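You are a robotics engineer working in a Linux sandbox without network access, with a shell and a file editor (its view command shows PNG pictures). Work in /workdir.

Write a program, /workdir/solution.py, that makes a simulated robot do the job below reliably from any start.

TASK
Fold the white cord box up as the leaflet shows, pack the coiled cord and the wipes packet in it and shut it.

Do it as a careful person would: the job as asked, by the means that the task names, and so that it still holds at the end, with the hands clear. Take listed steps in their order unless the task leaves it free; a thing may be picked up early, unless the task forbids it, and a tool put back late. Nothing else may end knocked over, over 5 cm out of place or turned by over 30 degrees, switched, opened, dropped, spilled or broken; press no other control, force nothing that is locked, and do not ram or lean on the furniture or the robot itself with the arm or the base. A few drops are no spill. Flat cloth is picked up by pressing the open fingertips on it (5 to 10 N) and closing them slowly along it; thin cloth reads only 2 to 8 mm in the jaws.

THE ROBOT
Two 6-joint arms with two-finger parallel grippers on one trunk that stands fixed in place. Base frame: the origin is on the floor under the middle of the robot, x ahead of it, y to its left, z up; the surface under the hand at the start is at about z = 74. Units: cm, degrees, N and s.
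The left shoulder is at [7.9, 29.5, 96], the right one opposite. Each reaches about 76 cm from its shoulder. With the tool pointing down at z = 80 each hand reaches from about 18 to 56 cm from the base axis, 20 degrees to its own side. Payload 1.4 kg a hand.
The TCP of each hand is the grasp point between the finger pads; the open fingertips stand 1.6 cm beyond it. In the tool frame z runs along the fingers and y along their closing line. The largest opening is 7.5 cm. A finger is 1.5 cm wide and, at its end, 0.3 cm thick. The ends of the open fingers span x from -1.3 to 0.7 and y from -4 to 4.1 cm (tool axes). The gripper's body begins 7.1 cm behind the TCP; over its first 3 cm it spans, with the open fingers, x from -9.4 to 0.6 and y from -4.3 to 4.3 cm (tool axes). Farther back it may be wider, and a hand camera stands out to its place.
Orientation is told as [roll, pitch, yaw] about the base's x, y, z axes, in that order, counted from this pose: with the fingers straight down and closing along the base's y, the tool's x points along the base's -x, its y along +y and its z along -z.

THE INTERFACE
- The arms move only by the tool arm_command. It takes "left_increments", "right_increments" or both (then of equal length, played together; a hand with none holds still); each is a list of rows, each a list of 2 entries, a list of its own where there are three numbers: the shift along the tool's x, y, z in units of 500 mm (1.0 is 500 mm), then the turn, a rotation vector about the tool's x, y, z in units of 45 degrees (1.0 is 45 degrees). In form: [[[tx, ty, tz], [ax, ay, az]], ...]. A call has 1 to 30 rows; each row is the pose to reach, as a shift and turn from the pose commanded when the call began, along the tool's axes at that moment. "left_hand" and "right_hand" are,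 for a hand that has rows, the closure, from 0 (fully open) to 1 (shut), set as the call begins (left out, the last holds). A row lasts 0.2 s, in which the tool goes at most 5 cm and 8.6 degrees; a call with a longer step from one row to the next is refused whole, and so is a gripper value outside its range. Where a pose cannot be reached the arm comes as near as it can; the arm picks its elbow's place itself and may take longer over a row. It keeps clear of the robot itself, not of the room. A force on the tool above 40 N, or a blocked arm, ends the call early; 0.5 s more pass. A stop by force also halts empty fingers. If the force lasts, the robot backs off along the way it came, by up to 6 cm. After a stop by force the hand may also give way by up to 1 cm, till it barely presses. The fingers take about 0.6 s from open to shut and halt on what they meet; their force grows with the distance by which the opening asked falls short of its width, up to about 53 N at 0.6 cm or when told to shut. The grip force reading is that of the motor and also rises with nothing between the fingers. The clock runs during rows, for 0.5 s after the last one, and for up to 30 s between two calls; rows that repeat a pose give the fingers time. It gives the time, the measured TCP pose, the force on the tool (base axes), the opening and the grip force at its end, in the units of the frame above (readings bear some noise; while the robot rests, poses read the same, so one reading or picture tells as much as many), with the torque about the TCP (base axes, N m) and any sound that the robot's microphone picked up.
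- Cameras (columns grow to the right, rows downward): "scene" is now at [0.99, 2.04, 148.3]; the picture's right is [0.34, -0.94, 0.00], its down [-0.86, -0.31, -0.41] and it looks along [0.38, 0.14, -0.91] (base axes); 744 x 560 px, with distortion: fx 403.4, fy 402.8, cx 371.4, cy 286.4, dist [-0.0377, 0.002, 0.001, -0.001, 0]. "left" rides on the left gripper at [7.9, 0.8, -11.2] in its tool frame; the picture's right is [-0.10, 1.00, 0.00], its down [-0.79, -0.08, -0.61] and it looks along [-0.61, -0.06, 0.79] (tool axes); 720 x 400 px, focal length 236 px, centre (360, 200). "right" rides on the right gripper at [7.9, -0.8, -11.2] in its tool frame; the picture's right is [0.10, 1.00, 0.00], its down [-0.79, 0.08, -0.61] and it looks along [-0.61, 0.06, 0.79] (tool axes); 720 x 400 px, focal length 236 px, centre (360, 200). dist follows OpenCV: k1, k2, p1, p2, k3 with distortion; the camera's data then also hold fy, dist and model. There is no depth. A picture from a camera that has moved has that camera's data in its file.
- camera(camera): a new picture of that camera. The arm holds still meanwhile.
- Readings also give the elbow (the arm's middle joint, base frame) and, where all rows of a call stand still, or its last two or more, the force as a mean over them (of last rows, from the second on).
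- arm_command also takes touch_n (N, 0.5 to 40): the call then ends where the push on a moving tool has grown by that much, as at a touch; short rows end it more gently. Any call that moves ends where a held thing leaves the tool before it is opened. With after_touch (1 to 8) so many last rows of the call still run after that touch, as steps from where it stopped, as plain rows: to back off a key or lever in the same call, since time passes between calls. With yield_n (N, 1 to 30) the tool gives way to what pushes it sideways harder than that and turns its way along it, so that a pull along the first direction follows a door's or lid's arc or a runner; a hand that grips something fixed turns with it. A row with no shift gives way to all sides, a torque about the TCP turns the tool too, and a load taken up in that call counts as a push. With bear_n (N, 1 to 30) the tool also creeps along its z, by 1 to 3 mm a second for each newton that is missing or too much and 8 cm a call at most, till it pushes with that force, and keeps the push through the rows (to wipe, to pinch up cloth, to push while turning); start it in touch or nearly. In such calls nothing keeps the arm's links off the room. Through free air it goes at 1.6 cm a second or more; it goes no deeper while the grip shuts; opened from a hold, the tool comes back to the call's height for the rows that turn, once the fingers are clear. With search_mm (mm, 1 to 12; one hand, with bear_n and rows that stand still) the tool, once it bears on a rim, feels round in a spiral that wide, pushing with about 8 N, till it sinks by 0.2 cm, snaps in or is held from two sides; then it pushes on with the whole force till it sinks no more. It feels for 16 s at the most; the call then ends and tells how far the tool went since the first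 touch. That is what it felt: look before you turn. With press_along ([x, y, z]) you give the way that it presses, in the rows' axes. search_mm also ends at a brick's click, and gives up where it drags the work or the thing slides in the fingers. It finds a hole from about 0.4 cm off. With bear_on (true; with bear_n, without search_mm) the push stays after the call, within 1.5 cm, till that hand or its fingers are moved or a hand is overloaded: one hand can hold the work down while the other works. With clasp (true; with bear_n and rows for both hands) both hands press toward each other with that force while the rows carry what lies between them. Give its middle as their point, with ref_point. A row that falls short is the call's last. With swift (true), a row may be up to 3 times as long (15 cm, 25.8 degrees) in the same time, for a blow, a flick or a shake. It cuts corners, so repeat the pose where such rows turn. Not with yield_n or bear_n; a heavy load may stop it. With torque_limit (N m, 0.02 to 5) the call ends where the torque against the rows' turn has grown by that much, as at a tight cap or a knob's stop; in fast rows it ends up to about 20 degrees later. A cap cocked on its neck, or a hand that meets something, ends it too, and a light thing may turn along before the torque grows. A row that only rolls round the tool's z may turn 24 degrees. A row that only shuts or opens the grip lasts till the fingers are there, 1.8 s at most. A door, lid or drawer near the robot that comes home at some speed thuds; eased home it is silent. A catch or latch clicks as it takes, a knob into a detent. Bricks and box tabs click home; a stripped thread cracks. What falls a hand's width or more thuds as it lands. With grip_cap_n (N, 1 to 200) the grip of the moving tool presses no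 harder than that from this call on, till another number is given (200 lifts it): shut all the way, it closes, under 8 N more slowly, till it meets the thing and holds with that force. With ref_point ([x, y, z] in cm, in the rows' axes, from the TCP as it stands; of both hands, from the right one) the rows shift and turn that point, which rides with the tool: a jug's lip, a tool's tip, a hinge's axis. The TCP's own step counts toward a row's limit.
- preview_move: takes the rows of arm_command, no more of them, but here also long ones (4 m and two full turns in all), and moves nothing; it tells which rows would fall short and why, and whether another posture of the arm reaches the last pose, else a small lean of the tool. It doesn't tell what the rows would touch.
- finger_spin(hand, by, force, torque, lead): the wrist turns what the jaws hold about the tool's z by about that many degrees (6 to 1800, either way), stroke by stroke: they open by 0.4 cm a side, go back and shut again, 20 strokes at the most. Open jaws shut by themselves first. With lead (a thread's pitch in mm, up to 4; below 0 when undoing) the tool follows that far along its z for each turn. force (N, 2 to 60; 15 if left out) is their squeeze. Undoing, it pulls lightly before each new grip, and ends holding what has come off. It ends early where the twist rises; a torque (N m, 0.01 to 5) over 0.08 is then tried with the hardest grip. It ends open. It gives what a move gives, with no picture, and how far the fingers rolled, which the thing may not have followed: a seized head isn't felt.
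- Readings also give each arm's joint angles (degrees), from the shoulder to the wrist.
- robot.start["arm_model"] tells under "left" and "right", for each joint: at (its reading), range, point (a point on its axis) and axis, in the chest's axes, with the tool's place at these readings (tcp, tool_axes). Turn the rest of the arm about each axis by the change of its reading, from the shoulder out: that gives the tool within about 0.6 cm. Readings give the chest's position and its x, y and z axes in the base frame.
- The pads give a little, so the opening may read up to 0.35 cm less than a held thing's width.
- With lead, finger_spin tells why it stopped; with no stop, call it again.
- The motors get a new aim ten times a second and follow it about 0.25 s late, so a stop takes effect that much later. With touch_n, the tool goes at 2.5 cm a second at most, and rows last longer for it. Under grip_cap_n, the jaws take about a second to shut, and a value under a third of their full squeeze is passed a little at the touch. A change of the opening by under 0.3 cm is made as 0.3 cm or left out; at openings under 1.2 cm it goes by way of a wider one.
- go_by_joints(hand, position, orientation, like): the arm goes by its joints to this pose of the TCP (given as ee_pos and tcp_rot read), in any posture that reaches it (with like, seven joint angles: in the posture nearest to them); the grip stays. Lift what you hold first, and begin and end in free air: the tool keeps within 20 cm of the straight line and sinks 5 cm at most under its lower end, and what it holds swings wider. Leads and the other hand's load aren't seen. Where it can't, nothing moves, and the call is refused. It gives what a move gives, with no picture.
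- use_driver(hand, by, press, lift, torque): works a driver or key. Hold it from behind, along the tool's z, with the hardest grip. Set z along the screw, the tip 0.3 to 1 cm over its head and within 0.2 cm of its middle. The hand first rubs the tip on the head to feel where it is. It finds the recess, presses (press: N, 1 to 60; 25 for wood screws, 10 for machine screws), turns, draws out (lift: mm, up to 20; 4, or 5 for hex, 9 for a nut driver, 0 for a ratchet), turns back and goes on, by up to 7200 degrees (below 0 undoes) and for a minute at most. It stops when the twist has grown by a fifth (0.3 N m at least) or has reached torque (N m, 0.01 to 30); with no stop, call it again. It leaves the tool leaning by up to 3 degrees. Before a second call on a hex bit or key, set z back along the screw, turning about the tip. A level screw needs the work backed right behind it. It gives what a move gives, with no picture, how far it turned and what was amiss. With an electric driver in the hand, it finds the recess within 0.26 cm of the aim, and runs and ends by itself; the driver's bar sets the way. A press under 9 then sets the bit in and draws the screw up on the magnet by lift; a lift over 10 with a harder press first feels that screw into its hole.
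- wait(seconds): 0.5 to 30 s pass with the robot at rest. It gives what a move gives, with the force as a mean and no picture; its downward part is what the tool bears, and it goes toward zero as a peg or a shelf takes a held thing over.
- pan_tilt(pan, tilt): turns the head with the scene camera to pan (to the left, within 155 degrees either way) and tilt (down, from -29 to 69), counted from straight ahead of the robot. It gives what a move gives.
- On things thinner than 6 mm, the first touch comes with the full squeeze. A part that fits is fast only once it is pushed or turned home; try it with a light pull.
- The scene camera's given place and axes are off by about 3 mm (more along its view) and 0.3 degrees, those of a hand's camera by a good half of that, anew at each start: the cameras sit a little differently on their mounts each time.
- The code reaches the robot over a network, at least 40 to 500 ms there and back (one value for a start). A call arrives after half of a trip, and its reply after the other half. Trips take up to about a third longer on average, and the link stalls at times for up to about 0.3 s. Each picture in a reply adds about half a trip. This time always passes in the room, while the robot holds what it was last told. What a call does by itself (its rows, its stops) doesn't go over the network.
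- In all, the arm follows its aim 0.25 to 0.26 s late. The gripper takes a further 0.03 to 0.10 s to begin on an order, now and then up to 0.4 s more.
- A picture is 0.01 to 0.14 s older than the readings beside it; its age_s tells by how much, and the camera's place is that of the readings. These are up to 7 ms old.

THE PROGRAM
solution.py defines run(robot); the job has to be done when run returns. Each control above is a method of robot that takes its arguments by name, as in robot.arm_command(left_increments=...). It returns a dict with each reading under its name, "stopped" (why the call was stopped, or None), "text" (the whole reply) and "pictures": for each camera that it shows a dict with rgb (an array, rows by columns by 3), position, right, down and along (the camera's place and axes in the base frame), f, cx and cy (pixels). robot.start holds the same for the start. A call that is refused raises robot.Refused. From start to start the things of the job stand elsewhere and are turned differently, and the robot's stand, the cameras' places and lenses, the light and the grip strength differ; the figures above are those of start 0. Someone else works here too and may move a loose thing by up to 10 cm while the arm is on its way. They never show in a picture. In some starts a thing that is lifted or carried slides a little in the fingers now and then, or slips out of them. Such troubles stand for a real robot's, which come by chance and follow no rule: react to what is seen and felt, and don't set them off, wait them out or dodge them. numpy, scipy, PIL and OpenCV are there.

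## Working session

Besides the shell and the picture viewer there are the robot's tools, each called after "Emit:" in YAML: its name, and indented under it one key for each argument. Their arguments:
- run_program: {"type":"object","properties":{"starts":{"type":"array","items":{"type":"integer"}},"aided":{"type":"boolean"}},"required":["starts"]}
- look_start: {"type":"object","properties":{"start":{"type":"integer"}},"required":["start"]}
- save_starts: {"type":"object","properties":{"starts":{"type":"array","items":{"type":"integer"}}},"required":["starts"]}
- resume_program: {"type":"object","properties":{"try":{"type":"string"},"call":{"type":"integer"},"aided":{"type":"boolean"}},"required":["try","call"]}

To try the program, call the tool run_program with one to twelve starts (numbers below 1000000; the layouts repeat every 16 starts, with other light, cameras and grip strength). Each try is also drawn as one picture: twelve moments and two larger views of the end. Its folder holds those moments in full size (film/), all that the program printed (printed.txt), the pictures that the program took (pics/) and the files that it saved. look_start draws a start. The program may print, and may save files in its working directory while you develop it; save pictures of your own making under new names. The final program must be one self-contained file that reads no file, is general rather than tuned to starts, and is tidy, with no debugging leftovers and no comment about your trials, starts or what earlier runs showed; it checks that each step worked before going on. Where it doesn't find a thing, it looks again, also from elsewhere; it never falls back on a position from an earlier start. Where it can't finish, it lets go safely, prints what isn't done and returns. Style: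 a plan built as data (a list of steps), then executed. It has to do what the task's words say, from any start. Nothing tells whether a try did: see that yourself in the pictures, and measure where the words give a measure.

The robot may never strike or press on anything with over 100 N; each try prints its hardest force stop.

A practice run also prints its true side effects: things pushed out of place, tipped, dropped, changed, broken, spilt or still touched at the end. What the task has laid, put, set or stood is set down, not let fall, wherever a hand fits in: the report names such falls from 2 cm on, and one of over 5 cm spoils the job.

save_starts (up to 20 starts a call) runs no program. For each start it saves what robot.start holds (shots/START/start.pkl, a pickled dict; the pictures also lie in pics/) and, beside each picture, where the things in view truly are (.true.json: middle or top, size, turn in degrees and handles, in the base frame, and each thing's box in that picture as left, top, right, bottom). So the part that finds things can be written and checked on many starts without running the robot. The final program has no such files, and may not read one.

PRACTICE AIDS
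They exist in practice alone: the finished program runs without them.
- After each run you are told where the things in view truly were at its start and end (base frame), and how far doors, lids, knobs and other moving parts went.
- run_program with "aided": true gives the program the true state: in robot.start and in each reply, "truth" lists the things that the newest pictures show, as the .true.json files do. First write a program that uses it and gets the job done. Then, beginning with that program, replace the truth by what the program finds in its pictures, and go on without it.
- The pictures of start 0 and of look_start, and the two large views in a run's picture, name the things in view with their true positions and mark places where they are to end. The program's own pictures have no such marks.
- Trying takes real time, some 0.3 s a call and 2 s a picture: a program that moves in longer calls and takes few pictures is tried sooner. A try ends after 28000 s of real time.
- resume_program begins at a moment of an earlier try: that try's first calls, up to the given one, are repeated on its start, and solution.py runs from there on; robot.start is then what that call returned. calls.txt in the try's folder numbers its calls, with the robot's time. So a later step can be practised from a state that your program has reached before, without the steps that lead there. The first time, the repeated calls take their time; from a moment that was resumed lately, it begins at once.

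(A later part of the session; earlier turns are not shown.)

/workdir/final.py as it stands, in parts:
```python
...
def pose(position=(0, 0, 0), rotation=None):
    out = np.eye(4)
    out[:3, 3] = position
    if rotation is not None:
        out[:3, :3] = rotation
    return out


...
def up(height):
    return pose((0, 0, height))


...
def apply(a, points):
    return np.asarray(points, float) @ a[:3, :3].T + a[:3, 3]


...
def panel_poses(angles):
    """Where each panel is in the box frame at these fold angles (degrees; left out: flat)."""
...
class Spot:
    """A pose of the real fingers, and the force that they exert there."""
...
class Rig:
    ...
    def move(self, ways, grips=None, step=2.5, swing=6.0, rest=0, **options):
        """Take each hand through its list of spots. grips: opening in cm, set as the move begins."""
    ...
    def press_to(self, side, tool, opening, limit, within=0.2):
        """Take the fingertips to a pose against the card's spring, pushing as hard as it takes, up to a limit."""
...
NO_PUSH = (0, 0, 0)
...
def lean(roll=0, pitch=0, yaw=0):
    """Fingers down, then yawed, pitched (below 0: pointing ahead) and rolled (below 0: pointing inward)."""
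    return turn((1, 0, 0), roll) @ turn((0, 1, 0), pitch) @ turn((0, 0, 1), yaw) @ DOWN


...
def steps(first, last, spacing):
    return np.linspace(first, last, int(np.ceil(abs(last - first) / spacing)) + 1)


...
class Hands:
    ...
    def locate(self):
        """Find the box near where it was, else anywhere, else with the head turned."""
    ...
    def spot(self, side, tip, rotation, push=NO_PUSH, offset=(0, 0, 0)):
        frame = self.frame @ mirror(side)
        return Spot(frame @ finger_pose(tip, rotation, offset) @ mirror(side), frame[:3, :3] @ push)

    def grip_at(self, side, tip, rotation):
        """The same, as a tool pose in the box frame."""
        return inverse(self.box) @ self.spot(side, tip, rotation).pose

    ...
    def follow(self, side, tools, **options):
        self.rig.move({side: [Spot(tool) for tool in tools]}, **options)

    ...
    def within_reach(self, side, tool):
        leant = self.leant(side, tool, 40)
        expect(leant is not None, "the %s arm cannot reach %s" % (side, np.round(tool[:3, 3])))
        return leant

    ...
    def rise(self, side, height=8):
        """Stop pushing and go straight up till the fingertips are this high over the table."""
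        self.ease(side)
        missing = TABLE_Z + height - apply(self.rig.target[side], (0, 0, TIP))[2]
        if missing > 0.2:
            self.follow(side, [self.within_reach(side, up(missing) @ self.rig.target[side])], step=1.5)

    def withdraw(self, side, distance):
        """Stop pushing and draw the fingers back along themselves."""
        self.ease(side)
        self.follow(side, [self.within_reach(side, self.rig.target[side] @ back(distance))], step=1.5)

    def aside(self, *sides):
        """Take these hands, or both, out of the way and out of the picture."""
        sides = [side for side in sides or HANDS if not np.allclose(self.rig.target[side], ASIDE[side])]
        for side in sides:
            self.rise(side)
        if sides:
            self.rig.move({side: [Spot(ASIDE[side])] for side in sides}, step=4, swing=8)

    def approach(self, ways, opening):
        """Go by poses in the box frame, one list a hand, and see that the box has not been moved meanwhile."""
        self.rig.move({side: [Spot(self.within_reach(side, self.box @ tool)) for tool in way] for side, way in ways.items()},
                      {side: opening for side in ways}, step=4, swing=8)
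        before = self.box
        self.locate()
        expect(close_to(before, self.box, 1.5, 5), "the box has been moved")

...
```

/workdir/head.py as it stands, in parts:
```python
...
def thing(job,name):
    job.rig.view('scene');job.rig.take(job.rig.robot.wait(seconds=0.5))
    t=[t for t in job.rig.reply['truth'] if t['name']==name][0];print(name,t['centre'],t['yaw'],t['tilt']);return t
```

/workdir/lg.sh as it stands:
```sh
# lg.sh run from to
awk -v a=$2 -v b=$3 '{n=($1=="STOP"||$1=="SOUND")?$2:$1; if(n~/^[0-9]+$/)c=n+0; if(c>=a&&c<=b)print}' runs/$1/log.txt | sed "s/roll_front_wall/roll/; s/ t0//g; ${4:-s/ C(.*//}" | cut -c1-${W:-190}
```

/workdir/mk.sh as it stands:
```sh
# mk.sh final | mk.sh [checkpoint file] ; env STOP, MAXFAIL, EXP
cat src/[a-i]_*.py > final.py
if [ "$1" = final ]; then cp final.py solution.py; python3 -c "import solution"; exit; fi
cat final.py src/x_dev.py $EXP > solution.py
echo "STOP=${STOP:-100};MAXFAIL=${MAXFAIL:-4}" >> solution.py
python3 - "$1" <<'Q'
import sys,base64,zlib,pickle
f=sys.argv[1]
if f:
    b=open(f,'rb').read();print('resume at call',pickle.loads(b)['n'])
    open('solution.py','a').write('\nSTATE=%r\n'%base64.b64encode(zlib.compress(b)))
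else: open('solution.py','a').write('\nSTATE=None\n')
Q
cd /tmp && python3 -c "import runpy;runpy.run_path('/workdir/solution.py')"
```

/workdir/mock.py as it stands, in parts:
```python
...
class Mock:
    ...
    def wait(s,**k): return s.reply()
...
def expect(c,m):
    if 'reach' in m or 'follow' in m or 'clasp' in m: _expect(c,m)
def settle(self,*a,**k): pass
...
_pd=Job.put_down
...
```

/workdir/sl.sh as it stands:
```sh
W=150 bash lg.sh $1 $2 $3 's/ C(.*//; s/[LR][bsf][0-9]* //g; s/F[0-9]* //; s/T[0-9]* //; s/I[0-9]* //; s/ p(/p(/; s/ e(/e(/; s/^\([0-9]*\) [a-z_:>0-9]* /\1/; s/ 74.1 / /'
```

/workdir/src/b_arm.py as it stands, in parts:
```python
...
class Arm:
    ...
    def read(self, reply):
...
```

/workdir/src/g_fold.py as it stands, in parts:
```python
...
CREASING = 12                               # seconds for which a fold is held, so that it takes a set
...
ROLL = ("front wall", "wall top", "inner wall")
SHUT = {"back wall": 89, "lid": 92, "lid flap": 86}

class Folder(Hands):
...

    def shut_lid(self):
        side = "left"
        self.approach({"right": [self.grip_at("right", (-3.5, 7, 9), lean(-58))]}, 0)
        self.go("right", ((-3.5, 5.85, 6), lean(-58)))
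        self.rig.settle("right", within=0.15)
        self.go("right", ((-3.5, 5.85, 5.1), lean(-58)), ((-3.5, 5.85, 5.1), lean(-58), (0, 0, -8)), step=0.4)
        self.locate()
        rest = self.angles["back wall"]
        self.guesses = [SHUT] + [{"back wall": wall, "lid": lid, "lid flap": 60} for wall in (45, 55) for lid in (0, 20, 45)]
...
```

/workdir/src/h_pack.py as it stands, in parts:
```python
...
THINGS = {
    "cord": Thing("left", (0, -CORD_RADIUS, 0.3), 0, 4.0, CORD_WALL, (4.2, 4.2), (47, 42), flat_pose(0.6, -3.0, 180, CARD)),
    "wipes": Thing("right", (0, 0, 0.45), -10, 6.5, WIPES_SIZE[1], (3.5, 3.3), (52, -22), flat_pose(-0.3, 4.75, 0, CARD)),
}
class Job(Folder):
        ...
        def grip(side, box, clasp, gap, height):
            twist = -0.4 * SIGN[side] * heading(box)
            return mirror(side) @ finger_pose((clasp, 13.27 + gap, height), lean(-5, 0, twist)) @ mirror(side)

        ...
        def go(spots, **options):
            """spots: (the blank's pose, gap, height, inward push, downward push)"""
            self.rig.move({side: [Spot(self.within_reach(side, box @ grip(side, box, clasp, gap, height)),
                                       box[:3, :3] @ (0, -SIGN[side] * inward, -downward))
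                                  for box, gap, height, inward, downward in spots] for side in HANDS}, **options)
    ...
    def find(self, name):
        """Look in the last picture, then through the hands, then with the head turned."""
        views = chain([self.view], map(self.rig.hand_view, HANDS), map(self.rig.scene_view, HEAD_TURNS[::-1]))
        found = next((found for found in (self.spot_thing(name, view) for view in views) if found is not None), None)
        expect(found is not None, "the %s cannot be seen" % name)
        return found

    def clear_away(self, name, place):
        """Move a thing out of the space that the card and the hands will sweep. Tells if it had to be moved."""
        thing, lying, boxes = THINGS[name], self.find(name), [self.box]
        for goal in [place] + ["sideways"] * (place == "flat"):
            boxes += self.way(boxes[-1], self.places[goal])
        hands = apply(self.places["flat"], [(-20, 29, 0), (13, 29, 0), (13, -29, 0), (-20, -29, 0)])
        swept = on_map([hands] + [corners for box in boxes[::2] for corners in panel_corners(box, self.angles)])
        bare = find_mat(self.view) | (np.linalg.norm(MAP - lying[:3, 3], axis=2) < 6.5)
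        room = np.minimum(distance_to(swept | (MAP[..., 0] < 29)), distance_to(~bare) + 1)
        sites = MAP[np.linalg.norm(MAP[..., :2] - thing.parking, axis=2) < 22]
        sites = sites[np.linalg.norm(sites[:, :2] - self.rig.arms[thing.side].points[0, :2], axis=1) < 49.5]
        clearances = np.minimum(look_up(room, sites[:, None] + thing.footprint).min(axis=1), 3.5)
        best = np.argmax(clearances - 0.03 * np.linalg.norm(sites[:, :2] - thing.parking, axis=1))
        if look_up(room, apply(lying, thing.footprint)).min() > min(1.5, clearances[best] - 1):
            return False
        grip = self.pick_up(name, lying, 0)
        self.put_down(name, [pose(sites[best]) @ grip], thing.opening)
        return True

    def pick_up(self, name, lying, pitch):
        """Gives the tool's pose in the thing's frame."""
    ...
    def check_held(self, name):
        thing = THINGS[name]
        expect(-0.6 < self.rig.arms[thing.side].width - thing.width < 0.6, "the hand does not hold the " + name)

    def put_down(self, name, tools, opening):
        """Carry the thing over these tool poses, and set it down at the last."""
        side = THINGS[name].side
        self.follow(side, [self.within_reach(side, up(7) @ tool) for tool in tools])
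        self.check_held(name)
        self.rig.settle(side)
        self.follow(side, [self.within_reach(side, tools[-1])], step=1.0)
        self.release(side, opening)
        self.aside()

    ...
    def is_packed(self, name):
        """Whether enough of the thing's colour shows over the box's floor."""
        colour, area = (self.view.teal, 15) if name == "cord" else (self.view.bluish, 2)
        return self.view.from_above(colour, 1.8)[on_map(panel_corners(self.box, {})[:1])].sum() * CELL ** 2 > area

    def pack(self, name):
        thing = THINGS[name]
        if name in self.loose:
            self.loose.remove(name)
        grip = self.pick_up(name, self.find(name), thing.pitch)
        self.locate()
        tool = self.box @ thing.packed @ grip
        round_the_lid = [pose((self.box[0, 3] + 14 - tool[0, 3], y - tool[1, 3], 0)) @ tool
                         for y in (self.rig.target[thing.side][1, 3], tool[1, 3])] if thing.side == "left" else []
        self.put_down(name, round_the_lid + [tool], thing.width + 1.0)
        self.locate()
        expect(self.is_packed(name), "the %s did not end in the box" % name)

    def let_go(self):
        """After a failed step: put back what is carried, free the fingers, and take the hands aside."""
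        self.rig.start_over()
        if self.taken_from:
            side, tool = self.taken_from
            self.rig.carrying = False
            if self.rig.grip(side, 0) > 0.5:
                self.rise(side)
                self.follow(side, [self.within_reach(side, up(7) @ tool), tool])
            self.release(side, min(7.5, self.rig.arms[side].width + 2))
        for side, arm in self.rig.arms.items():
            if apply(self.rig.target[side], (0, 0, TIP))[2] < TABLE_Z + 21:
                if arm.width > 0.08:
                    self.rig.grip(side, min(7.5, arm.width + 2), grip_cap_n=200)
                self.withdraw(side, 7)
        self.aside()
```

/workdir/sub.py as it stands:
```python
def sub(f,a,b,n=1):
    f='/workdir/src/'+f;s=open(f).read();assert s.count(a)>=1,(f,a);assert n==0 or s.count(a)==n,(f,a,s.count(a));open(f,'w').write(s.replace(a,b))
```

```bash
cd /workdir && bash sl.sh 064_start0 536 568 | head -45; echo; bash sl.sh 064_start6 571 612 | head -50
```

```text
536 LOC 32.4 3.1 y89.6 B41 D-1 Lw89 Rw87 P52 || B40 Lw90 Rw88 P54 | 32.3 3.9 y89.1
==== end 18 True B40 Lw90 Rw88 P54 | 32.3 3.9 y89.1
==== step 19 shut the lid call 536 t 1569
537 LOC 32.4 3.1 y89.6 B40 D-0 Lw89 Rw87 P52 || B40 Lw90 Rw88 P54 | 32.3 3.9 y89.1
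538 r(-5.1 8.3 7.6)e(-1.6 1.3 -1.4)p(0 0 0) w0.00 | B40 Lw90 Rw88 P54 | 32.3 3.9 y89.6
539 LOC 32.4 3.1 y89.6 B41 D-1 Lw89 Rw87 P52 || F89 T84 I95 B40 Lw90 Rw88 P54 | 32.3 3.9 y89.6
540 r(-4.1 6.4 5.7)e(-0.6 0.5 -0.3)p(0 0 0) w0.00 | B40 Lw90 Rw88 P54 | 32.3 3.9 y89.6
541 r(-3.3 5.7 6.0)e(0.2 -0.1 -0.0)p(0 0 0) w0.00 | B40 Lw90 Rw88 P54 | 32.3 3.9 y89.6
542 r(-3.7 5.9 6.0)e(-0.2 0.1 -0.0)p(0 0 0) w0.00 | B40 Lw90 Rw88 P54 | 32.3 3.9 y89.6
543 r(-3.4 5.9 5.9)e(0.1 0.1 -0.1)p(0 0 0) w0.00 | B40 Lw90 Rw88 P54 | 32.3 3.9 y89.6
544 r(-3.6 5.9 5.9)e(-0.1 0.1 -0.1)p(0 0 0) w0.00 | B40 Lw90 Rw88 P54 | 32.3 3.9 y89.6
545 r(-3.6 5.9 6.0)e(-0.1 0.0 -0.0)p(0 0 0) w0.00 | B40 Lw90 Rw88 P54 | 32.3 3.9 y89.6
546 r(-3.5 5.8 4.9)e(-0.0 -0.0 -0.2)p(0 0 -8) w0.00 | B40 Lw90 Rw88 P54 | 32.3 3.9 y89.6
547 LOC 32.4 3.2 y89.7 B42 D-2 Lw89 Rw88 P52 || F90 T84 I95 B40 Lw90 Rw88 P54 | 32.3 3.9 y89.6
548 l(-0.3 20.5 12.3)e(-0.3 0.2 0.0)p(0 0 0) w5.47 | B40 Lw90 Rw88 P54 | 32.3 3.9 y89.6
549 l(0.2 16.7 14.8)e(0.2 0.1 0.0)p(0 0 0) w5.47 | B52 D2 Lw90 Rw88 P62 | 32.3 3.9 y89.6
550 l(0.1 16.6 14.8)e(0.1 0.1 0.0)p(-0 -0 -0) w5.47 | B52 D2 Lw90 Rw88 P62 | 32.3 3.9 y89.6
551 l(-0.2 13.9 15.8)e(-0.2 0.1 -0.1)p(-0 -0 -0) w5.47 | B49 Lw90 Rw88 P55 | 32.3 4.0 y89.6
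552 l(-0.3 11.6 16.2)e(-0.3 0.2 0.1)p(-0 -0 -0) w5.47 | B56 D2 Lw90 Rw88 P63 | 32.3 4.0 y89.6
553 l(-0.3 11.5 16.1)e(-0.3 0.0 0.0)p(0 -1 -0) w5.47 | B56 D2 Lw90 Rw88 P69 | 32.3 4.0 y89.6
554 l(-0.2 11.5 16.0)e(-0.2 0.1 -0.0)p(1 -1 1) w5.47 | B55 D3 Lw90 Rw88 P72 | 32.3 3.9 y89.6
555 l(0.1 11.4 16.3)e(0.1 -0.0 0.2)p(1 -1 1) w5.47 | B56 D3 Lw90 Rw88 P68 | 32.3 3.9 y89.6
556 l(0.1 11.3 16.1)e(0.1 -0.1 0.0)p(1 -1 0) w5.47 | B56 D2 Lw90 Rw88 P71 | 32.3 3.9 y89.6
557 l(0.2 9.9 16.0)e(0.2 0.2 0.5)p(1 -1 0) w5.47 | B58 D6 Lw90 Rw88 P93 | 32.3 3.9 y89.6
558 l(0.2 9.8 15.7)e(0.2 -0.0 0.2)p(1 -3 -3) w5.47 | B57 D6 Lw90 Rw88 P106 | 32.4 3.9 y89.6
559 l(0.2 9.8 15.4)e(0.2 -0.0 -0.1)p(1 -3 -4) w5.47 | B57 D6 Lw90 Rw88 P115 | 32.4 3.9 y89.6
560 l(0.3 5.5 15.2)e(0.3 -0.7 -0.2)p(1 -3 -4) w3.37 | B69 D7 Lw90 Rw88 P124 | 32.4 3.9 y89.6
561 l(0.4 6.0 15.5)e(0.4 -0.2 0.2)p(1 -1 -2) w3.37 | B67 D7 Lw90 Rw88 P117 | 32.4 3.9 y89.6
562 l(0.4 6.1 15.3)e(0.4 -0.0 -0.1)p(0 -0 -0) w3.37 | B67 D7 Lw90 Rw88 P120 | 32.4 3.9 y89.6
563 l(0.3 6.1 15.5)e(0.3 -0.0 0.1)p(-0 -0 -0) w3.37 | B66 D6 Lw90 Rw88 P117 | 32.4 3.9 y89.6
564 l(-0.4 6.4 15.2)e(-0.4 0.2 -0.1)p(-1 -1 -1) w3.37 | B42 Lw90 Rw88 P69 | 32.4 3.9 y89.6
565 l(-0.4 2.9 14.0)e(-0.4 -0.1 -0.5)p(-1 -1 -1) w3.37 | B42 Lw90 Rw88 P68 | 32.4 3.9 y89.6
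566 l(0.1 2.9 14.7)e(0.1 -0.0 0.2)p(0 0 1) w3.37 | B42 Lw90 Rw88 P68 | 32.4 3.9 y89.6
567 l(0.0 3.0 14.3)e(0.0 0.0 -0.1)p(0 -0 1) w3.37 | B42 Lw90 Rw88 P68 | 32.4 3.9 y89.6
568 l(0.0 0.9 13.2)e(0.0 -0.1 -0.1)p(0 -0 1) w3.67 | B42 Lw90 Rw88 P68 | 32.4 3.9 y89.6

571 r(-3.5 5.9 5.8)e(-0.0 0.0 -0.2)p(0 0 0) w0.00 | B44 Lw90 Rw88 P53 | 37.7 7.2 y89.8
572 r(-3.6 5.9 5.8)e(-0.1 0.0 -0.2)p(0 0 0) w0.00 | B44 Lw90 Rw88 P53 | 37.7 7.2 y89.8
573 r(-2.9 5.7 6.3)e(0.6 -0.1 0.3)p(0 0 0) w0.00 | B44 Lw90 Rw88 P53 | 37.7 7.2 y89.8
574 r(-3.5 5.8 5.9)e(0.0 -0.0 -0.1)p(0 0 0) w0.00 | B44 Lw90 Rw88 P53 | 37.7 7.2 y89.8
575 r(-3.5 5.8 5.0)e(0.0 -0.1 -0.1)p(0 0 -8) w0.00 | B44 Lw90 Rw88 P53 | 37.7 7.2 y89.8
576 LOC 37.6 7.5 y89.8 B48 D-3 Lw89 Rw90 P52 || F90 T82 B44 Lw90 Rw88 P53 | 37.7 7.2 y89.8
577 l(-0.5 18.9 13.3)e(-0.5 -0.1 -0.1)p(0 0 0) w5.51 | B46 Lw90 Rw88 P55 | 37.7 7.2 y89.8
578 l(-0.0 16.5 14.8)e(-0.0 -0.1 0.0)p(0 0 0) w5.51 | B56 Lw90 Rw88 P55 | 37.7 7.2 y89.8
579 l(0.1 13.8 16.0)e(0.1 0.0 0.1)p(0 0 0) w5.51 | B64 D3 Lw90 Rw88 P57 | 37.7 7.2 y89.8
580 l(0.2 11.3 16.4)e(0.2 -0.2 0.4)p(0 0 0) w5.51 | B71 D5 Lw90 Rw88 P63 | 37.7 7.2 y89.8
581 l(0.1 11.3 16.0)e(0.1 -0.1 -0.0)p(0 -0 -2) w5.53 | B71 D5 Lw90 Rw88 P71 | 37.7 7.2 y89.8
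582 l(0.1 9.5 15.6)e(0.1 -0.2 0.1)p(0 -0 -2) w5.53 | B74 D7 Lw90 Rw88 P86 | 37.7 7.2 y89.8
583 l(0.1 9.8 15.5)e(0.1 -0.0 0.0)p(-0 0 -2) w5.53 | B74 D7 Lw90 Rw88 P90 | 37.7 7.2 y89.8
584 l(0.1 6.1 15.5)e(0.1 -0.0 0.2)p(-0 0 -2) w3.33 | B82 D9 Lw90 Rw88 P100 | 37.7 7.2 y89.8
585 l(0.1 5.9 15.3)e(0.1 -0.2 -0.0)p(-0 -0 -4) w3.33 | B82 D9 Lw90 Rw88 P102 | 37.7 7.2 y89.8
586 l(0.2 6.4 15.6)e(0.2 0.2 0.3)p(-0 0 -3) w3.33 | B81 D9 Lw90 Rw88 P100 | 37.7 7.2 y89.8
587 l(0.1 5.9 15.4)e(0.1 -0.2 0.0)p(-1 -0 -4) w3.33 | B82 D9 Lw90 Rw88 P102 | 37.7 7.2 y89.8
588 l(0.2 6.3 15.3)e(0.2 0.1 -0.1)p(-1 1 -3) w3.33 | B81 D9 Lw90 Rw88 P106 | 37.7 7.2 y89.8
589 l(-0.0 2.9 14.6)e(-0.0 -0.1 0.1)p(-1 1 -3) w3.33 | B90 D13 Lw90 Rw88 P106 | 37.7 7.2 y90.0
590 l(-0.1 0.8 13.4)e(-0.1 -0.2 0.2)p(-1 1 -3) w3.65 | B90 D24 Lw90 Rw88 P105 | 37.7 7.2 y90.0
591 l(0.0 1.0 13.3)e(0.0 0.1 0.1)p(-1 1 -4) w3.65 | B90 D24 Lw90 Rw88 P108 | 37.7 7.2 y90.0
592 l(-0.1 -0.8 11.8)e(-0.1 -0.3 0.0)p(-1 1 -4) w3.67 | B90 D37 Lw90 Rw88 P108 | 37.7 7.2 y89.8
593 l(0.0 -0.5 11.8)e(0.0 0.0 0.0)p(-0 1 -4) w3.67 | B88 D40 Lw90 Rw88 P108 | 37.7 7.2 y89.8
594 l(-0.1 -1.9 9.6)e(-0.1 -0.3 -0.4)p(-0 1 -4) w4.01 | B87 D57 Lw90 Rw88 P104 | 37.7 7.2 y89.8
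595 l(-0.0 -1.4 9.7)e(-0.0 0.2 -0.3)p(-0 1 -3) w3.99 | B82 D62 Lw90 Rw88 P104 | 37.7 7.2 y89.8
596 l(-0.2 -1.6 9.9)e(-0.2 -0.0 -0.1)p(0 1 -2) w3.97 | B82 D62 Lw90 Rw88 P101 | 37.7 7.2 y89.8
597 l(-0.0 -1.5 10.1)e(-0.0 0.1 0.1)p(0 1 -1) w3.97 | B81 D62 Lw90 Rw88 P98 | 37.7 7.2 y89.8
598 l(-0.0 -1.8 9.8)e(-0.0 0.0 0.9)p(0 1 -1) w3.99 | B81 D62 Lw90 Rw88 P99 | 37.7 7.2 y89.8
599 l(0.0 -2.1 8.6)e(0.0 -0.3 -0.3)p(0 1 -5) w4.01 | B84 D68 Lw90 Rw88 P101 | 37.7 7.2 y89.8
600 l(0.1 -2.2 8.6)e(0.1 -0.4 -0.3)p(0 2 -4) w3.99 | B84 D69 Lw90 Rw88 P98 | 37.7 7.2 y89.8
601 l(0.1 -2.0 8.7)e(0.1 -0.2 -0.2)p(0 2 -3) w3.99 | B84 D69 Lw90 Rw88 P102 | 37.7 7.2 y89.8
602 l(0.1 -1.9 8.6)e(0.1 -0.1 -0.3)p(0 2 -3) w3.99 | B84 D69 Lw90 Rw88 P104 | 37.7 7.2 y89.8
603 l(0.1 -2.1 7.7)e(0.1 -0.3 -0.1)p(0 2 -3) w4.31 | B85 D72 Lw90 Rw88 P104 | 37.7 7.3 y89.8
604 l(0.1 -2.1 7.6)e(0.1 -0.3 -0.1)p(-0 3 -2) w4.31 | B85 D73 Lw90 Rw88 P104 | 37.7 7.3 y89.8
605 l(0.1 -1.8 7.6)e(0.1 0.1 -0.1)p(-0 3 -2) w4.31 | B85 D73 Lw90 Rw88 P111 | 37.7 7.3 y89.8
606 l(-0.0 -1.2 7.0)e(-0.0 0.5 0.1)p(-0 3 -2) w4.58 | B85 D74 Lw90 Rw88 P120 | 37.7 7.3 y89.8
607 l(-0.1 -1.2 6.9)e(-0.1 0.5 0.1)p(-0 2 -2) w4.64 | B85 D73 Lw90 Rw88 P122 | 37.7 7.3 y89.8
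608 l(-0.1 -1.3 6.9)e(-0.1 0.4 0.0)p(-0 1 -2) w4.64 | B85 D73 Lw90 Rw88 P122 | 37.7 7.3 y89.8
609 l(-0.0 -1.3 7.0)e(-0.0 0.4 0.1)p(-1 1 -2) w4.65 | B85 D73 Lw90 Rw88 P121 | 37.7 7.3 y89.8
610 l(-0.2 -1.6 7.0)e(-0.2 0.2 0.1)p(-1 0 -3) w4.65 | B85 D74 Lw90 Rw88 P121 | 37.7 7.3 y89.8
611 l(-0.1 -1.9 6.1)e(-0.1 -0.2 0.0)p(-1 0 -3) w5.59 | B86 D79 Lw90 Rw88 P105 | 37.7 7.3 y89.8
612 l(-0.1 -1.8 5.8)e(-0.1 -0.2 -0.2)p(-0 0 -2) w5.57 | B86 D82 Lw90 Rw88 P103 | 37.7 7.3 y89.8
```

```bash
cd /workdir && cat sub.py && python3 - <<'E'
s=open('src/g_fold.py').read()
i=s.index('    def shut_lid(self):')
s=s[:i]+'''    def tuck_flap(self):
        """Bring the lid down between the open fingers, which bend the flap in behind the front wall."""
        side = "left"
        self.approach({"right": [self.grip_at("right", (-3.5, 7, 9), lean(-58))]}, 0)
        self.go("right", ((-3.5, 5.85, 6), lean(-58)))
        self.rig.settle("right", within=0.15)
        self.go("right", ((-3.5, 5.85, 5.1), lean(-58)), ((-3.5, 5.85, 5.1), lean(-58), (0, 0, -8)), step=0.4)
        rest = np.array([self.angles.get(name, 0) for name in LID])

        def at(angles, on_flap=3.1, on_lid=2.9, gap=-0.35):
            """The pose and the opening that put a fingertip this far from the flap's crease on either side of it."""
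            poses = panel_poses(dict(zip(LID, np.maximum(angles, rest))))
            leading = apply(poses["lid flap"], (22.5 + on_flap, 0, -gap))
            across = apply(poses["lid"], (22.5 - on_lid, 0, 0)) - leading
            roll, opening = max(-50, np.degrees(np.arctan2(across[2], across[0]))), np.linalg.norm(across)
            return self.spot(side, (0, leading[0], leading[2]), lean(roll), NO_PUSH, (0, -opening / 2, 0)).pose, opening

        def lowering(angle, roll):
            u, _, w = apply(panel_poses({"back wall": 87, "lid": angle})["lid"], (17.1, 0, 0))
            return Spot(self.spot(side, (0, u, w), lean(roll), NO_PUSH, (0, 3.6, 0)).pose, (0, 0, -4))
        self.follow(side, [at(rest, 1.6, gap=gap)[0] for gap in (5, 1)], grips={side: 4.2})
        self.rig.settle(side, within=0.3)
        self.follow(side, [at((angle, 0, 0), 1.6)[0] for angle in steps(rest[0], 76, 8)], step=0.8)
        for state in (((88, 7, 58), 1.6), ((90, 16, 62), 1.7), ((90, 18, 70),), ((90, 20, 86),), ((90, 26, 100),), ((90, 36, 104),),
                      ((90, 48, 106), 3.1, 3.2), ((89, 56, 110), 3.1, 3.5), ((88, 64, 112), 3.1, 4.1),
                      ((87, 70, 112), 3.1, 4.7), ((87, 75, 108), 3.1, 5.4)):
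            self.rig.press_to(side, *at(*state), limit=10, within=0.25)
        self.rig.move({side: [lowering(78, 7), lowering(84, -4), lowering(88, -10)]}, {side: 7.2}, step=0.6, rest=2)
        self.withdraw("right", 8)
        self.aside("right")
        self.rise(side, 9)

    def shut_lid(self):
        side = "left"
        self.guesses = [dict(zip(LID, angles)) for angles in ((88, 93, 86), (86, 81, 93), *product((45, 55), (0, 20, 45), (60,)))]
        if self.angles["back wall"] + self.angles.get("lid", 0) < 150:
            self.tuck_flap()
        self.go(side, ((0, -2.5, 9), lean(-10)), grips={side: 0})
        self.rig.settle(side)
        for height in (6.5, 5.6, 4.8):
            self.rig.press_to(side, self.spot(side, (0, -2.8, height), lean(-10)).pose, 0, limit=12, within=0.15)
        self.rig.wait(CREASING)
        self.aside()
        self.rig.wait(3)
        self.locate()
        expect(self.angles["back wall"] + self.angles["lid"] > 174, "the lid stands open")
'''
s=s.replace('''SHUT = {"back wall": 89, "lid": 92, "lid flap": 86}''','''LID = ("back wall", "lid", "lid flap")''')
open('src/g_fold.py','w').write(s)
from sub import sub
sub('h_pack.py','''        self.put_down(name, round_the_lid + [tool], thing.width + 1.0)
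''','''        self.follow(thing.side, [self.within_reach(thing.side, up(7) @ tool) for tool in round_the_lid + [tool]])
        self.locate()
        self.put_down(name, self.box @ thing.packed @ grip, thing.width + 1.0)
''')
sub('h_pack.py','''    def put_down(self, name, tools, opening):
        """Carry the thing over these tool poses, and set it down at the last."""
        side = THINGS[name].side
        self.follow(side, [self.within_reach(side, up(7) @ tool) for tool in tools])
        self.check_held(name)
        self.rig.settle(side)
        self.follow(side, [self.within_reach(side, tools[-1])], step=1.0)
''','''    def put_down(self, name, tool, opening):
        side = THINGS[name].side
        self.follow(side, [self.within_reach(side, up(7) @ tool)])
        self.check_held(name)
        self.rig.settle(side)
        self.follow(side, [self.within_reach(side, tool)], step=1.0)
''')
sub('h_pack.py','self.put_down(name, [pose(sites[best]) @ grip], thing.opening)','self.put_down(name, pose(sites[best]) @ grip, thing.opening)')
sub('h_pack.py','''                if arm.width > 0.08:
                    self.rig.grip(side, min(7.5, arm.width + 2), grip_cap_n=200)''','''                if arm.width > 0.08:
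                    self.rig.grip(side, min(7.5, arm.width + 3.5), grip_cap_n=200)''')
E
cat mock.py | head -70
```

```text
def sub(f,a,b,n=1):
    f='/workdir/src/'+f;s=open(f).read();assert s.count(a)>=1,(f,a);assert n==0 or s.count(a)==n,(f,a,s.count(a));open(f,'w').write(s.replace(a,b))
import pickle,json,sys,time,traceback
src=open('final.py').read()
exec(src)
NEAR={1:26,6:30}
FAR=[61,74,63,67,69,67,78,69,62,63,69,64,69,64,63,69]
class Mock:
    class Refused(Exception): pass
    def __init__(s,st):
        s.start=st;s.arms={h:Arm(h,st) for h in HANDS};s.w={h:7.5 for h in HANDS};s.n=0;s.rows=0
    def reply(s):
        r={'stopped':None,'text':''};s.n+=1
        for h,a in s.arms.items():
            r[h+'_ee_pos']=a.command[:3,3];r[h+'_tcp_rot']=Rotation.from_matrix(a.command[:3,:3]@DOWN).as_euler('xyz',degrees=True)
            q=np.zeros(7);q[JOINTS]=a.q;r[h+'_joint angles']=q;r[h+'_gripper_width']=s.w[h];r[h+'_ft_force']=[0,0,0]
        return r
    def arm_command(s,**k):
        for h,a in s.arms.items():
            if h+'_increments' in k:
                c=a.command;s.rows+=len(k[h+'_increments'])
                for t,r in k[h+'_increments']:
                    a.command=c@pose(np.array(t)*50,from_rotvec(np.array(r)*45));a.q,_=a.solve(a.command,a.q,margin=0)
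            if h+'_hand' in k: s.w[h]=7.5*(1-k[h+'_hand'])
        return s.reply()
    def wait(s,**k): return s.reply()
_expect=expect
def expect(c,m):
    if 'reach' in m or 'follow' in m or 'clasp' in m: _expect(c,m)
def settle(self,*a,**k): pass
Rig.settle=settle;Rig.sight=lambda *a:True;Rig.hand_view=lambda *a:None
Rig.press_to=lambda self,side,tool,opening,limit,within=0:self.move({side:[Spot(tool)]},{side:opening})
RES={'side':80,'ear':91,'wing':88,'back wall':43}
def confirm(self,name,lo,hi):
    self.aside()
    if name=='inner wall': self.angles.update(ROLLED)
    else: self.angles[name]=RES.get(name,RES.get(name.split()[-1]))
    self.angles.setdefault('lid',0)
Job.is_packed=lambda *a:True;Hands.confirm=confirm;Hands.locate=lambda s:None;Hands.measure=lambda s,n:10
Job.spot_thing=lambda s,n,v,l=0:(lambda f:f if -85<heading(f)<95 else f@flat_pose(0,0,180))(s.lying[n])
_pd=Job.put_down
def put_down(s,name,tools,o):
    _pd(s,name,tools,o);s.lying[name]=flat_pose(*(tools[-1]@inverse(s.g))[:2,3],heading(tools[-1]@inverse(s.g)),TABLE_Z);OUT.append('%s->%s'%(name[0],s.lying[name][:2,3].round().astype(int)))
Job.put_down=put_down
_pu=Job.pick_up
def pick_up(s,*a): s.g=_pu(s,*a);return s.g
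Job.pick_up=pick_up
_cb=Job.carry_blank
def cb(s,g): _cb(s,g);OUT.append('carry->%s %.0f'%(s.box[:2,3].round().astype(int),heading(s.box)))
Job.carry_blank=cb
RIGHT={8:-20,9:-20}
for s in map(int,sys.argv[1:]) if sys.argv[1:] else range(16):
    st=pickle.load(open(f'shots/{s}/start.pkl','rb'));tr={t['name']:t for t in json.load(open(f'shots/{s}/pics/000_scene.true.json'))['things']}
    for c in HANDS: tr={**{t['name']:t for t in json.load(open(f'shots/{s}/pics/000_{c}.true.json'))['things']},**tr}
    job=Job(Mock(st));OUT=[];t0=time.time()
    job.rig.move({side: [Spot(ASIDE[side])] for side in HANDS}, step=4)
    b=tr['white cord box'];job.box=flat_pose(*b['centre'][:2],(b['yaw']+90+180)%360-180,TABLE_Z)
    job.lying={n:flat_pose(*tr[k]['centre'][:2],tr[k]['yaw'],TABLE_Z) for n,k in(('cord','coiled cord'),('wipes','wipes packet'))}
    table=job.table=Table.__new__(Table);table.near=NEAR.get(s,20);table.far=FAR[s];table.right=RIGHT.get(s,min(-24,job.lying['wipes'][1,3]-5))
    def find_mat(v): return (MAP[...,0]>table.near)&(MAP[...,0]<table.far)&(MAP[...,1]>table.right)&(MAP[...,1]<48)
    import inspect,textwrap
    a=src.index('        x = max(33, table.near + 7)');exec(textwrap.dedent(src[a:src.index('        for name in THINGS',a)]).replace('self','job'))
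    for st in PLAN[1:]:
        try:
            if st[1]: job.arrange(st[1])
            st[2](job,*st[3:])
        except Failure as e:
            OUT.append('FAIL[%s: %s @%s]'%(st[0],e,[f.lineno for f in traceback.extract_tb(e.__traceback__)][1:3]));job.let_go()
            job.angles.update(ROLLED if 'roll' in st[0] else {'back wall':43,'lid':0} if 'raise' in st[0] else {})
    print(s,job.rig.robot.n,job.rig.robot.rows,'%.0fs'%(time.time()-t0),' '.join(OUT),flush=True)
```

```bash
cd /workdir && python3 - <<'E'
from sub import sub
sub('h_pack.py','''        if name in self.loose:
            self.loose.remove(name)
        grip = self.pick_up(name, self.find(name), thing.pitch)
        self.locate()
''','''        if name in self.loose:
            self.loose.remove(name)
        elif self.is_packed(name):
            return
        grip = self.pick_up(name, self.find(name), thing.pitch)
''')
s=open('mock.py').read()
s=s.replace("if name=='inner wall'","if name=='front wall'").replace("def put_down(s,name,tools,o):\n    _pd(s,name,tools,o);","def put_down(s,name,tool,o):\n    _pd(s,name,tool,o);tools=[tool];")
open('mock.py','w').write(s)
E
bash mk.sh && time python3 mock.py 0 1 6 9
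```

```text
0 373 3087 4s c->[37 42] w->[ 53 -18] carry->[35  6] 35 carry->[33  0] 0 c->[36  4] w->[28  3]
1 365 2941 3s c->[47 42] w->[ 53 -27] carry->[33  0] 0 c->[36  4] w->[28  3]
6 365 2969 3s c->[47 42] w->[ 54 -22] carry->[34  0] 0 c->[40  7] w->[32  6]
9 365 2952 3s c->[47 42] w->[ 52 -16] carry->[33  1] -0 c->[36  4] w->[28  3]
real	0m14.755s
user	0m14.850s
sys	0m0.104s
```

Emit:
run_program:
  starts: [0,1,2,3,5,8,10,11,12,13,14,15]
  aided: true

```text
start 0: the program ran to its end; ended at 142 s after 100 calls; force stops 0; side effects: none; picture: runs/066_start0/film.png
truly, at the start (base frame, cm): white cord box middle [41.3, 10.5, 74.1], turned -25.0 degrees; coiled cord middle [23.4, 23.4, 74.8], turned -84.0 degrees; white cord box inside top [41.4, 10.6, 74.3], turned -25.0 degrees; wipes packet middle [29.8, -12.3, 74.8], turned -50.0 degrees; white cord box inner wall middle [35.4, -2.2, 74.1], turned to 0.0 degrees (shut 90.0, open 0.0); white cord box wall top middle [36.5, 0.2, 74.1], turned to -0.0 degrees (shut 90.0, open 0.0); white cord box left back ear middle [35.2, 22.8, 74.1], turned to 0.0 degrees (shut 90.0, open 0.0); white cord box left front ear middle [27.8, 7.0, 74.1], turned to -0.0 degrees (shut 90.0, open 0.0); white cord box front wall middle [37.7, 2.7, 74.1], turned to -0.0 degrees (shut 90.0, open 0.0); white cord box left side middle [31.5, 15.0, 74.1], turned to -0.0 degrees (shut 90.0, open 0.0); white cord box left lid wing middle [39.7, 30.0, 74.1], turned to 0.0 degrees (shut 90.0, open 0.0); white cord box back wall middle [44.9, 18.3, 74.1], turned to -0.0 degrees (shut 90.0, open 0.0); white cord box lid middle [48.3, 25.7, 74.1], turned to -0.0 degrees (shut 90.0, open 0.0); white cord box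 right front ear middle [47.3, -2.1, 74.1], turned to -0.0 degrees (shut 90.0, open 0.0); white cord box lid flap middle [51.6, 32.6, 74.1], turned to 0.0 degrees (shut 90.0, open 0.0); white cord box right back ear middle [54.7, 13.7, 74.1], turned to 0.0 degrees (shut 90.0, open 0.0)
truly, at the end (base frame, cm): white cord box middle [41.3, 10.5, 74.1], turned -25.0 degrees; coiled cord middle [38.2, 42.6, 74.8], turned -96.0 degrees; white cord box inside top [41.4, 10.6, 74.3], turned -25.0 degrees; wipes packet middle [20.6, -8.5, 74.8], turned -47.0 degrees; orange patch cord middle [29.3, -41.0, 74.2]; white cord box left lid wing middle [39.7, 30.0, 74.1], turned to 0.0 degrees (shut 90.0, open 0.0); orange plug middle [42.9, -38.6, 74.5], turned -90.0 degrees; white cord box left back ear middle [35.2, 22.8, 74.1], turned to 0.0 degrees (shut 90.0, open 0.0); blue patch cord middle [28.9, -50.4, 74.2]; orange plug middle [42.9, -43.4, 74.5], turned -90.0 degrees; blue plug middle [42.5, -48.0, 74.5], turned -90.0 degrees; white cord box left side middle [31.5, 15.0, 74.1], turned to -0.0 degrees (shut 90.0, open 0.0); white cord box lid middle [48.3, 25.7, 74.1], turned to -0.0 degrees (shut 90.0, open 0.0); blue plug middle [42.5, -52.8, 74.5], turned -90.0 degrees; white cord box lid flap middle [51.6, 32.6, 74.1], turned to 0.0 degrees (shut 90.0, open 0.0); white cord box back wall middle [44.9, 18.3, 74.1], turned to -0.0 degrees (shut 90.0, open 0.0)
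truly, parts that move: white cord box inner wall turns from 90 (shut) to 0 (open) degrees: 0 at the start, 0 to 0 on the way, 0 at the end; white cord box wall top turns from 90 (shut) to 0 (open) degrees: -0 at the start, -0 to -0 on the way, -0 at the end; white cord box left back ear turns from 90 (shut) to 0 (open) degrees: 0 at the start, 0 to 0 on the way, 0 at the end; white cord box left front ear turns from 90 (shut) to 0 (open) degrees: -0 at the start, -0 to -0 on the way, -0 at the end; white cord box front wall turns from 90 (shut) to 0 (open) degrees: -0 at the start, -0 to -0 on the way, -0 at the end; white cord box left side turns from 90 (shut) to 0 (open) degrees: -0 at the start, -0 to -0 on the way, -0 at the end; white cord box left lid wing turns from 90 (shut) to 0 (open) degrees: 0 at the start, 0 to 0 on the way, 0 at the end; white cord box back wall turns from 90 (shut) to 0 (open) degrees: -0 at the start, -0 to -0 on the way, -0 at the end
Could not gauge the left hand in steep poses: the hand does not hold the wipes.
  at call 79  | 41.3 10.5 74.1 y65.5 t0
Could not gauge the left hand in steep poses: a move was cut short: stopped in row 9 (right hand): the arm was blocked (arm near the robot's body); the commanded pose is now the measured one.
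  at call 86  | 41.3 10.5 74.1 y65.5 t0
Could not gauge the left hand in steep poses: a move was cut short: right hand out of reach, approached as far as the arm can: row 9 (row 9: the arm would meet the robot's body; short by 1.5 cm and 2.0 degrees).
  at call 93  | 41.3 10.5 74.1 y65.5 t0
Could not gauge the left hand in steep poses: a move was cut short: right hand out of reach, approached as far as the arm can: row 9 (row 9: the arm would meet the robot's body; short by 1.5 cm and 2.0 degrees).
  at call 100  | 41.3 10.5 74.1 y65.5 t0
calls 100  | 41.3 10.5 74.1 y65.5 t0 C(38.2 42.6 74.8 y-96 t0) W(20.6 -8.5 74.8 y-47 t0) None

start 1: the program ran to its end; ended at 990 s after 588 calls; force stops 0; side effects: none; picture: runs/066_start1/film.png
truly, at the start (base frame, cm): white cord box middle [40.3, -8.0, 74.1], turned -82.0 degrees; coiled cord middle [55.3, 22.2, 74.8], turned 104.0 degrees; white cord box inside top [40.4, -7.9, 74.3], turned -82.0 degrees; wipes packet middle [39.9, -31.7, 74.8], turned -30.0 degrees; white cord box right front ear middle [33.0, -19.8, 74.1], turned to -0.0 degrees (shut 90.0, open 0.0); white cord box left front ear middle [30.0, 1.5, 74.1], turned to -0.0 degrees (shut 90.0, open 0.0); white cord box left side middle [38.7, 2.7, 74.1], turned to 0.0 degrees (shut 90.0, open 0.0); white cord box right side middle [41.8, -18.6, 74.1], turned to -0.0 degrees (shut 90.0, open 0.0); white cord box front wall middle [31.7, -9.2, 74.1], turned to -0.0 degrees (shut 90.0, open 0.0); white cord box wall top middle [29.0, -9.5, 74.1], turned to -0.0 degrees (shut 90.0, open 0.0); white cord box inner wall middle [26.4, -9.9, 74.1], turned to -0.0 degrees (shut 90.0, open 0.0); white cord box left back ear middle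 [47.2, 3.9, 74.1], turned to 0.0 degrees (shut 90.0, open 0.0); white cord box right back ear middle [50.2, -17.4, 74.1], turned to 0.0 degrees (shut 90.0, open 0.0); white cord box back wall middle [48.8, -6.7, 74.1], turned to -0.0 degrees (shut 90.0, open 0.0); white cord box left lid wing middle [55.7, 4.0, 74.1], turned to 0.0 degrees (shut 90.0, open 0.0); orange patch cord middle [39.3, -46.0, 74.2]
truly, at the end (base frame, cm): white cord box middle [33.1, 5.0, 77.9], turned 1.0 degrees; coiled cord middle [46.4, 41.1, 74.8], turned 68.0 degrees; white cord box inside top [33.1, 5.2, 77.9], turned 1.0 degrees; wipes packet middle [52.3, -26.6, 74.8], turned -1.0 degrees; white cord box lid flap middle [32.8, 27.4, 75.7], turned to 52.4 degrees (shut 90.0, open 0.0); white cord box left lid wing middle [24.9, 20.6, 75.9], turned to 91.4 degrees (shut 90.0, open 0.0); white cord box lid middle [32.9, 20.5, 74.2], turned to -0.5 degrees (shut 90.0, open 0.0); orange patch cord middle [39.3, -46.0, 74.2]; white cord box right lid wing middle [40.9, 20.9, 75.9], turned to 85.9 degrees (shut 90.0, open 0.0); white cord box left back ear middle [27.2, 11.1, 76.3], turned to 90.6 degrees (shut 90.0, open 0.0); white cord box back wall middle [33.0, 12.4, 74.2], turned to 37.3 degrees (shut 90.0, open 0.0); blue patch cord middle [38.9, -55.4, 74.2]; white cord box right back ear middle [38.8, 11.3, 76.3], turned to 89.9 degrees (shut 90.0, open 0.0); white cord box wall top middle [33.1, 3.1, 85.3], turned to 81.2 degrees (shut 90.0, open 0.0); white cord box left side middle [24.6, 6.3, 79.8], turned to 88.8 degrees (shut 90.0, open 0.0); orange plug middle [52.9, -43.6, 74.5], turned -90.0 degrees
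truly, parts that move: white cord box right front ear turns from 90 (shut) to 0 (open) degrees: -0 at the start, -7.1 to 157.9 on the way, 89.6 at the end; white cord box left front ear turns from 90 (shut) to 0 (open) degrees: -0 at the start, -11.5 to 163.7 on the way, 89.6 at the end; white cord box left side turns from 90 (shut) to 0 (open) degrees: 0 at the start, -0.2 to 140 on the way, 88.8 at the end; white cord box right side turns from 90 (shut) to 0 (open) degrees: -0 at the start, -0 to 137.9 on the way, 88.8 at the end; white cord box front wall turns from 90 (shut) to 0 (open) degrees: -0 at the start, -0 to 92.5 on the way, 89.5 at the end; white cord box wall top turns from 90 (shut) to 0 (open) degrees: -0 at the start, -0 to 97.6 on the way, 81.2 at the end; white cord box inner wall turns from 90 (shut) to 0 (open) degrees: -0 at the start, -0 to 108.5 on the way, 97.8 at the end; white cord box left back ear turns from 90 (shut) to 0 (open) degrees: 0 at the start, -11.5 to 163.9 on the way, 90.6 at the end
Could not pack the cord: the box is not to be seen.
  at call 558 Ls89 Rs89 Lb91 Rb90 T81 B37 Lw91 Rw86 P52 | 33.1 5.0 77.9 y90.7 t37
Could not pack the cord: the box is not to be seen.
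  at call 568 Ls89 Lb91 Rb90 T81 B37 Lw91 Rw86 P52 | 33.1 5.0 77.9 y87.9 t37
Could not pack the cord: the box is not to be seen.
  at call 578 Ls89 Lb91 Rb90 T81 B37 Lw91 Rw86 P52 | 33.1 5.0 77.9 y87.9 t37
Could not pack the cord: the box is not to be seen.
  at call 588 Ls89 Lb91 Rb90 T81 B37 Lw91 Rw86 P52 | 33.1 5.0 77.9 y87.9 t37
calls 588 Ls89 Lb91 Rb90 T81 B37 Lw91 Rw86 P52 | 33.1 5.0 77.9 y87.9 t37 C(46.4 41.1 74.8 y68 t0) W(52.3 -26.6 74.8 y-1 t0) [(401, 'click, click')]

start 2: the program ran to its end; ended at 182 s after 149 calls; force stops 0; side effects: none; picture: runs/066_start2/film.png
truly, at the start (base frame, cm): white cord box middle [28.9, -1.9, 74.1], turned -56.0 degrees; coiled cord middle [34.3, 25.5, 74.8], turned -40.0 degrees; white cord box inside top [29.0, -1.8, 74.3], turned -56.0 degrees; wipes packet middle [48.9, -13.5, 74.8], turned -96.0 degrees; white cord box right front ear middle [27.5, -15.7, 74.1], turned to -0.0 degrees (shut 90.0, open 0.0); white cord box left lid wing middle [37.7, 15.6, 74.1], turned to 0.0 degrees (shut 90.0, open 0.0); white cord box right side middle [34.8, -10.8, 74.1], turned to -0.0 degrees (shut 90.0, open 0.0); white cord box left back ear middle [30.1, 11.8, 74.1], turned to 0.0 degrees (shut 90.0, open 0.0); white cord box front wall middle [21.7, -6.7, 74.1], turned to -0.0 degrees (shut 90.0, open 0.0); white cord box wall top middle [19.4, -8.1, 74.1], turned to -0.0 degrees (shut 90.0, open 0.0); white cord box right back ear middle [42.0, -6.1, 74.1], turned to 0.0 degrees (shut 90.0, open 0.0); white cord box lid middle [42.8, 7.4, 74.1], turned to -0.0 degrees (shut 90.0, open 0.0); white cord box inner wall middle [17.2, -9.6, 74.1], turned to -0.0 degrees (shut 90.0, open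 0.0); white cord box lid flap middle [49.2, 11.6, 74.1], turned to 0.0 degrees (shut 90.0, open 0.0); white cord box back wall middle [36.1, 2.9, 74.1], turned to -0.0 degrees (shut 90.0, open 0.0); white cord box left side middle [22.9, 7.1, 74.1], turned to 0.0 degrees (shut 90.0, open 0.0)
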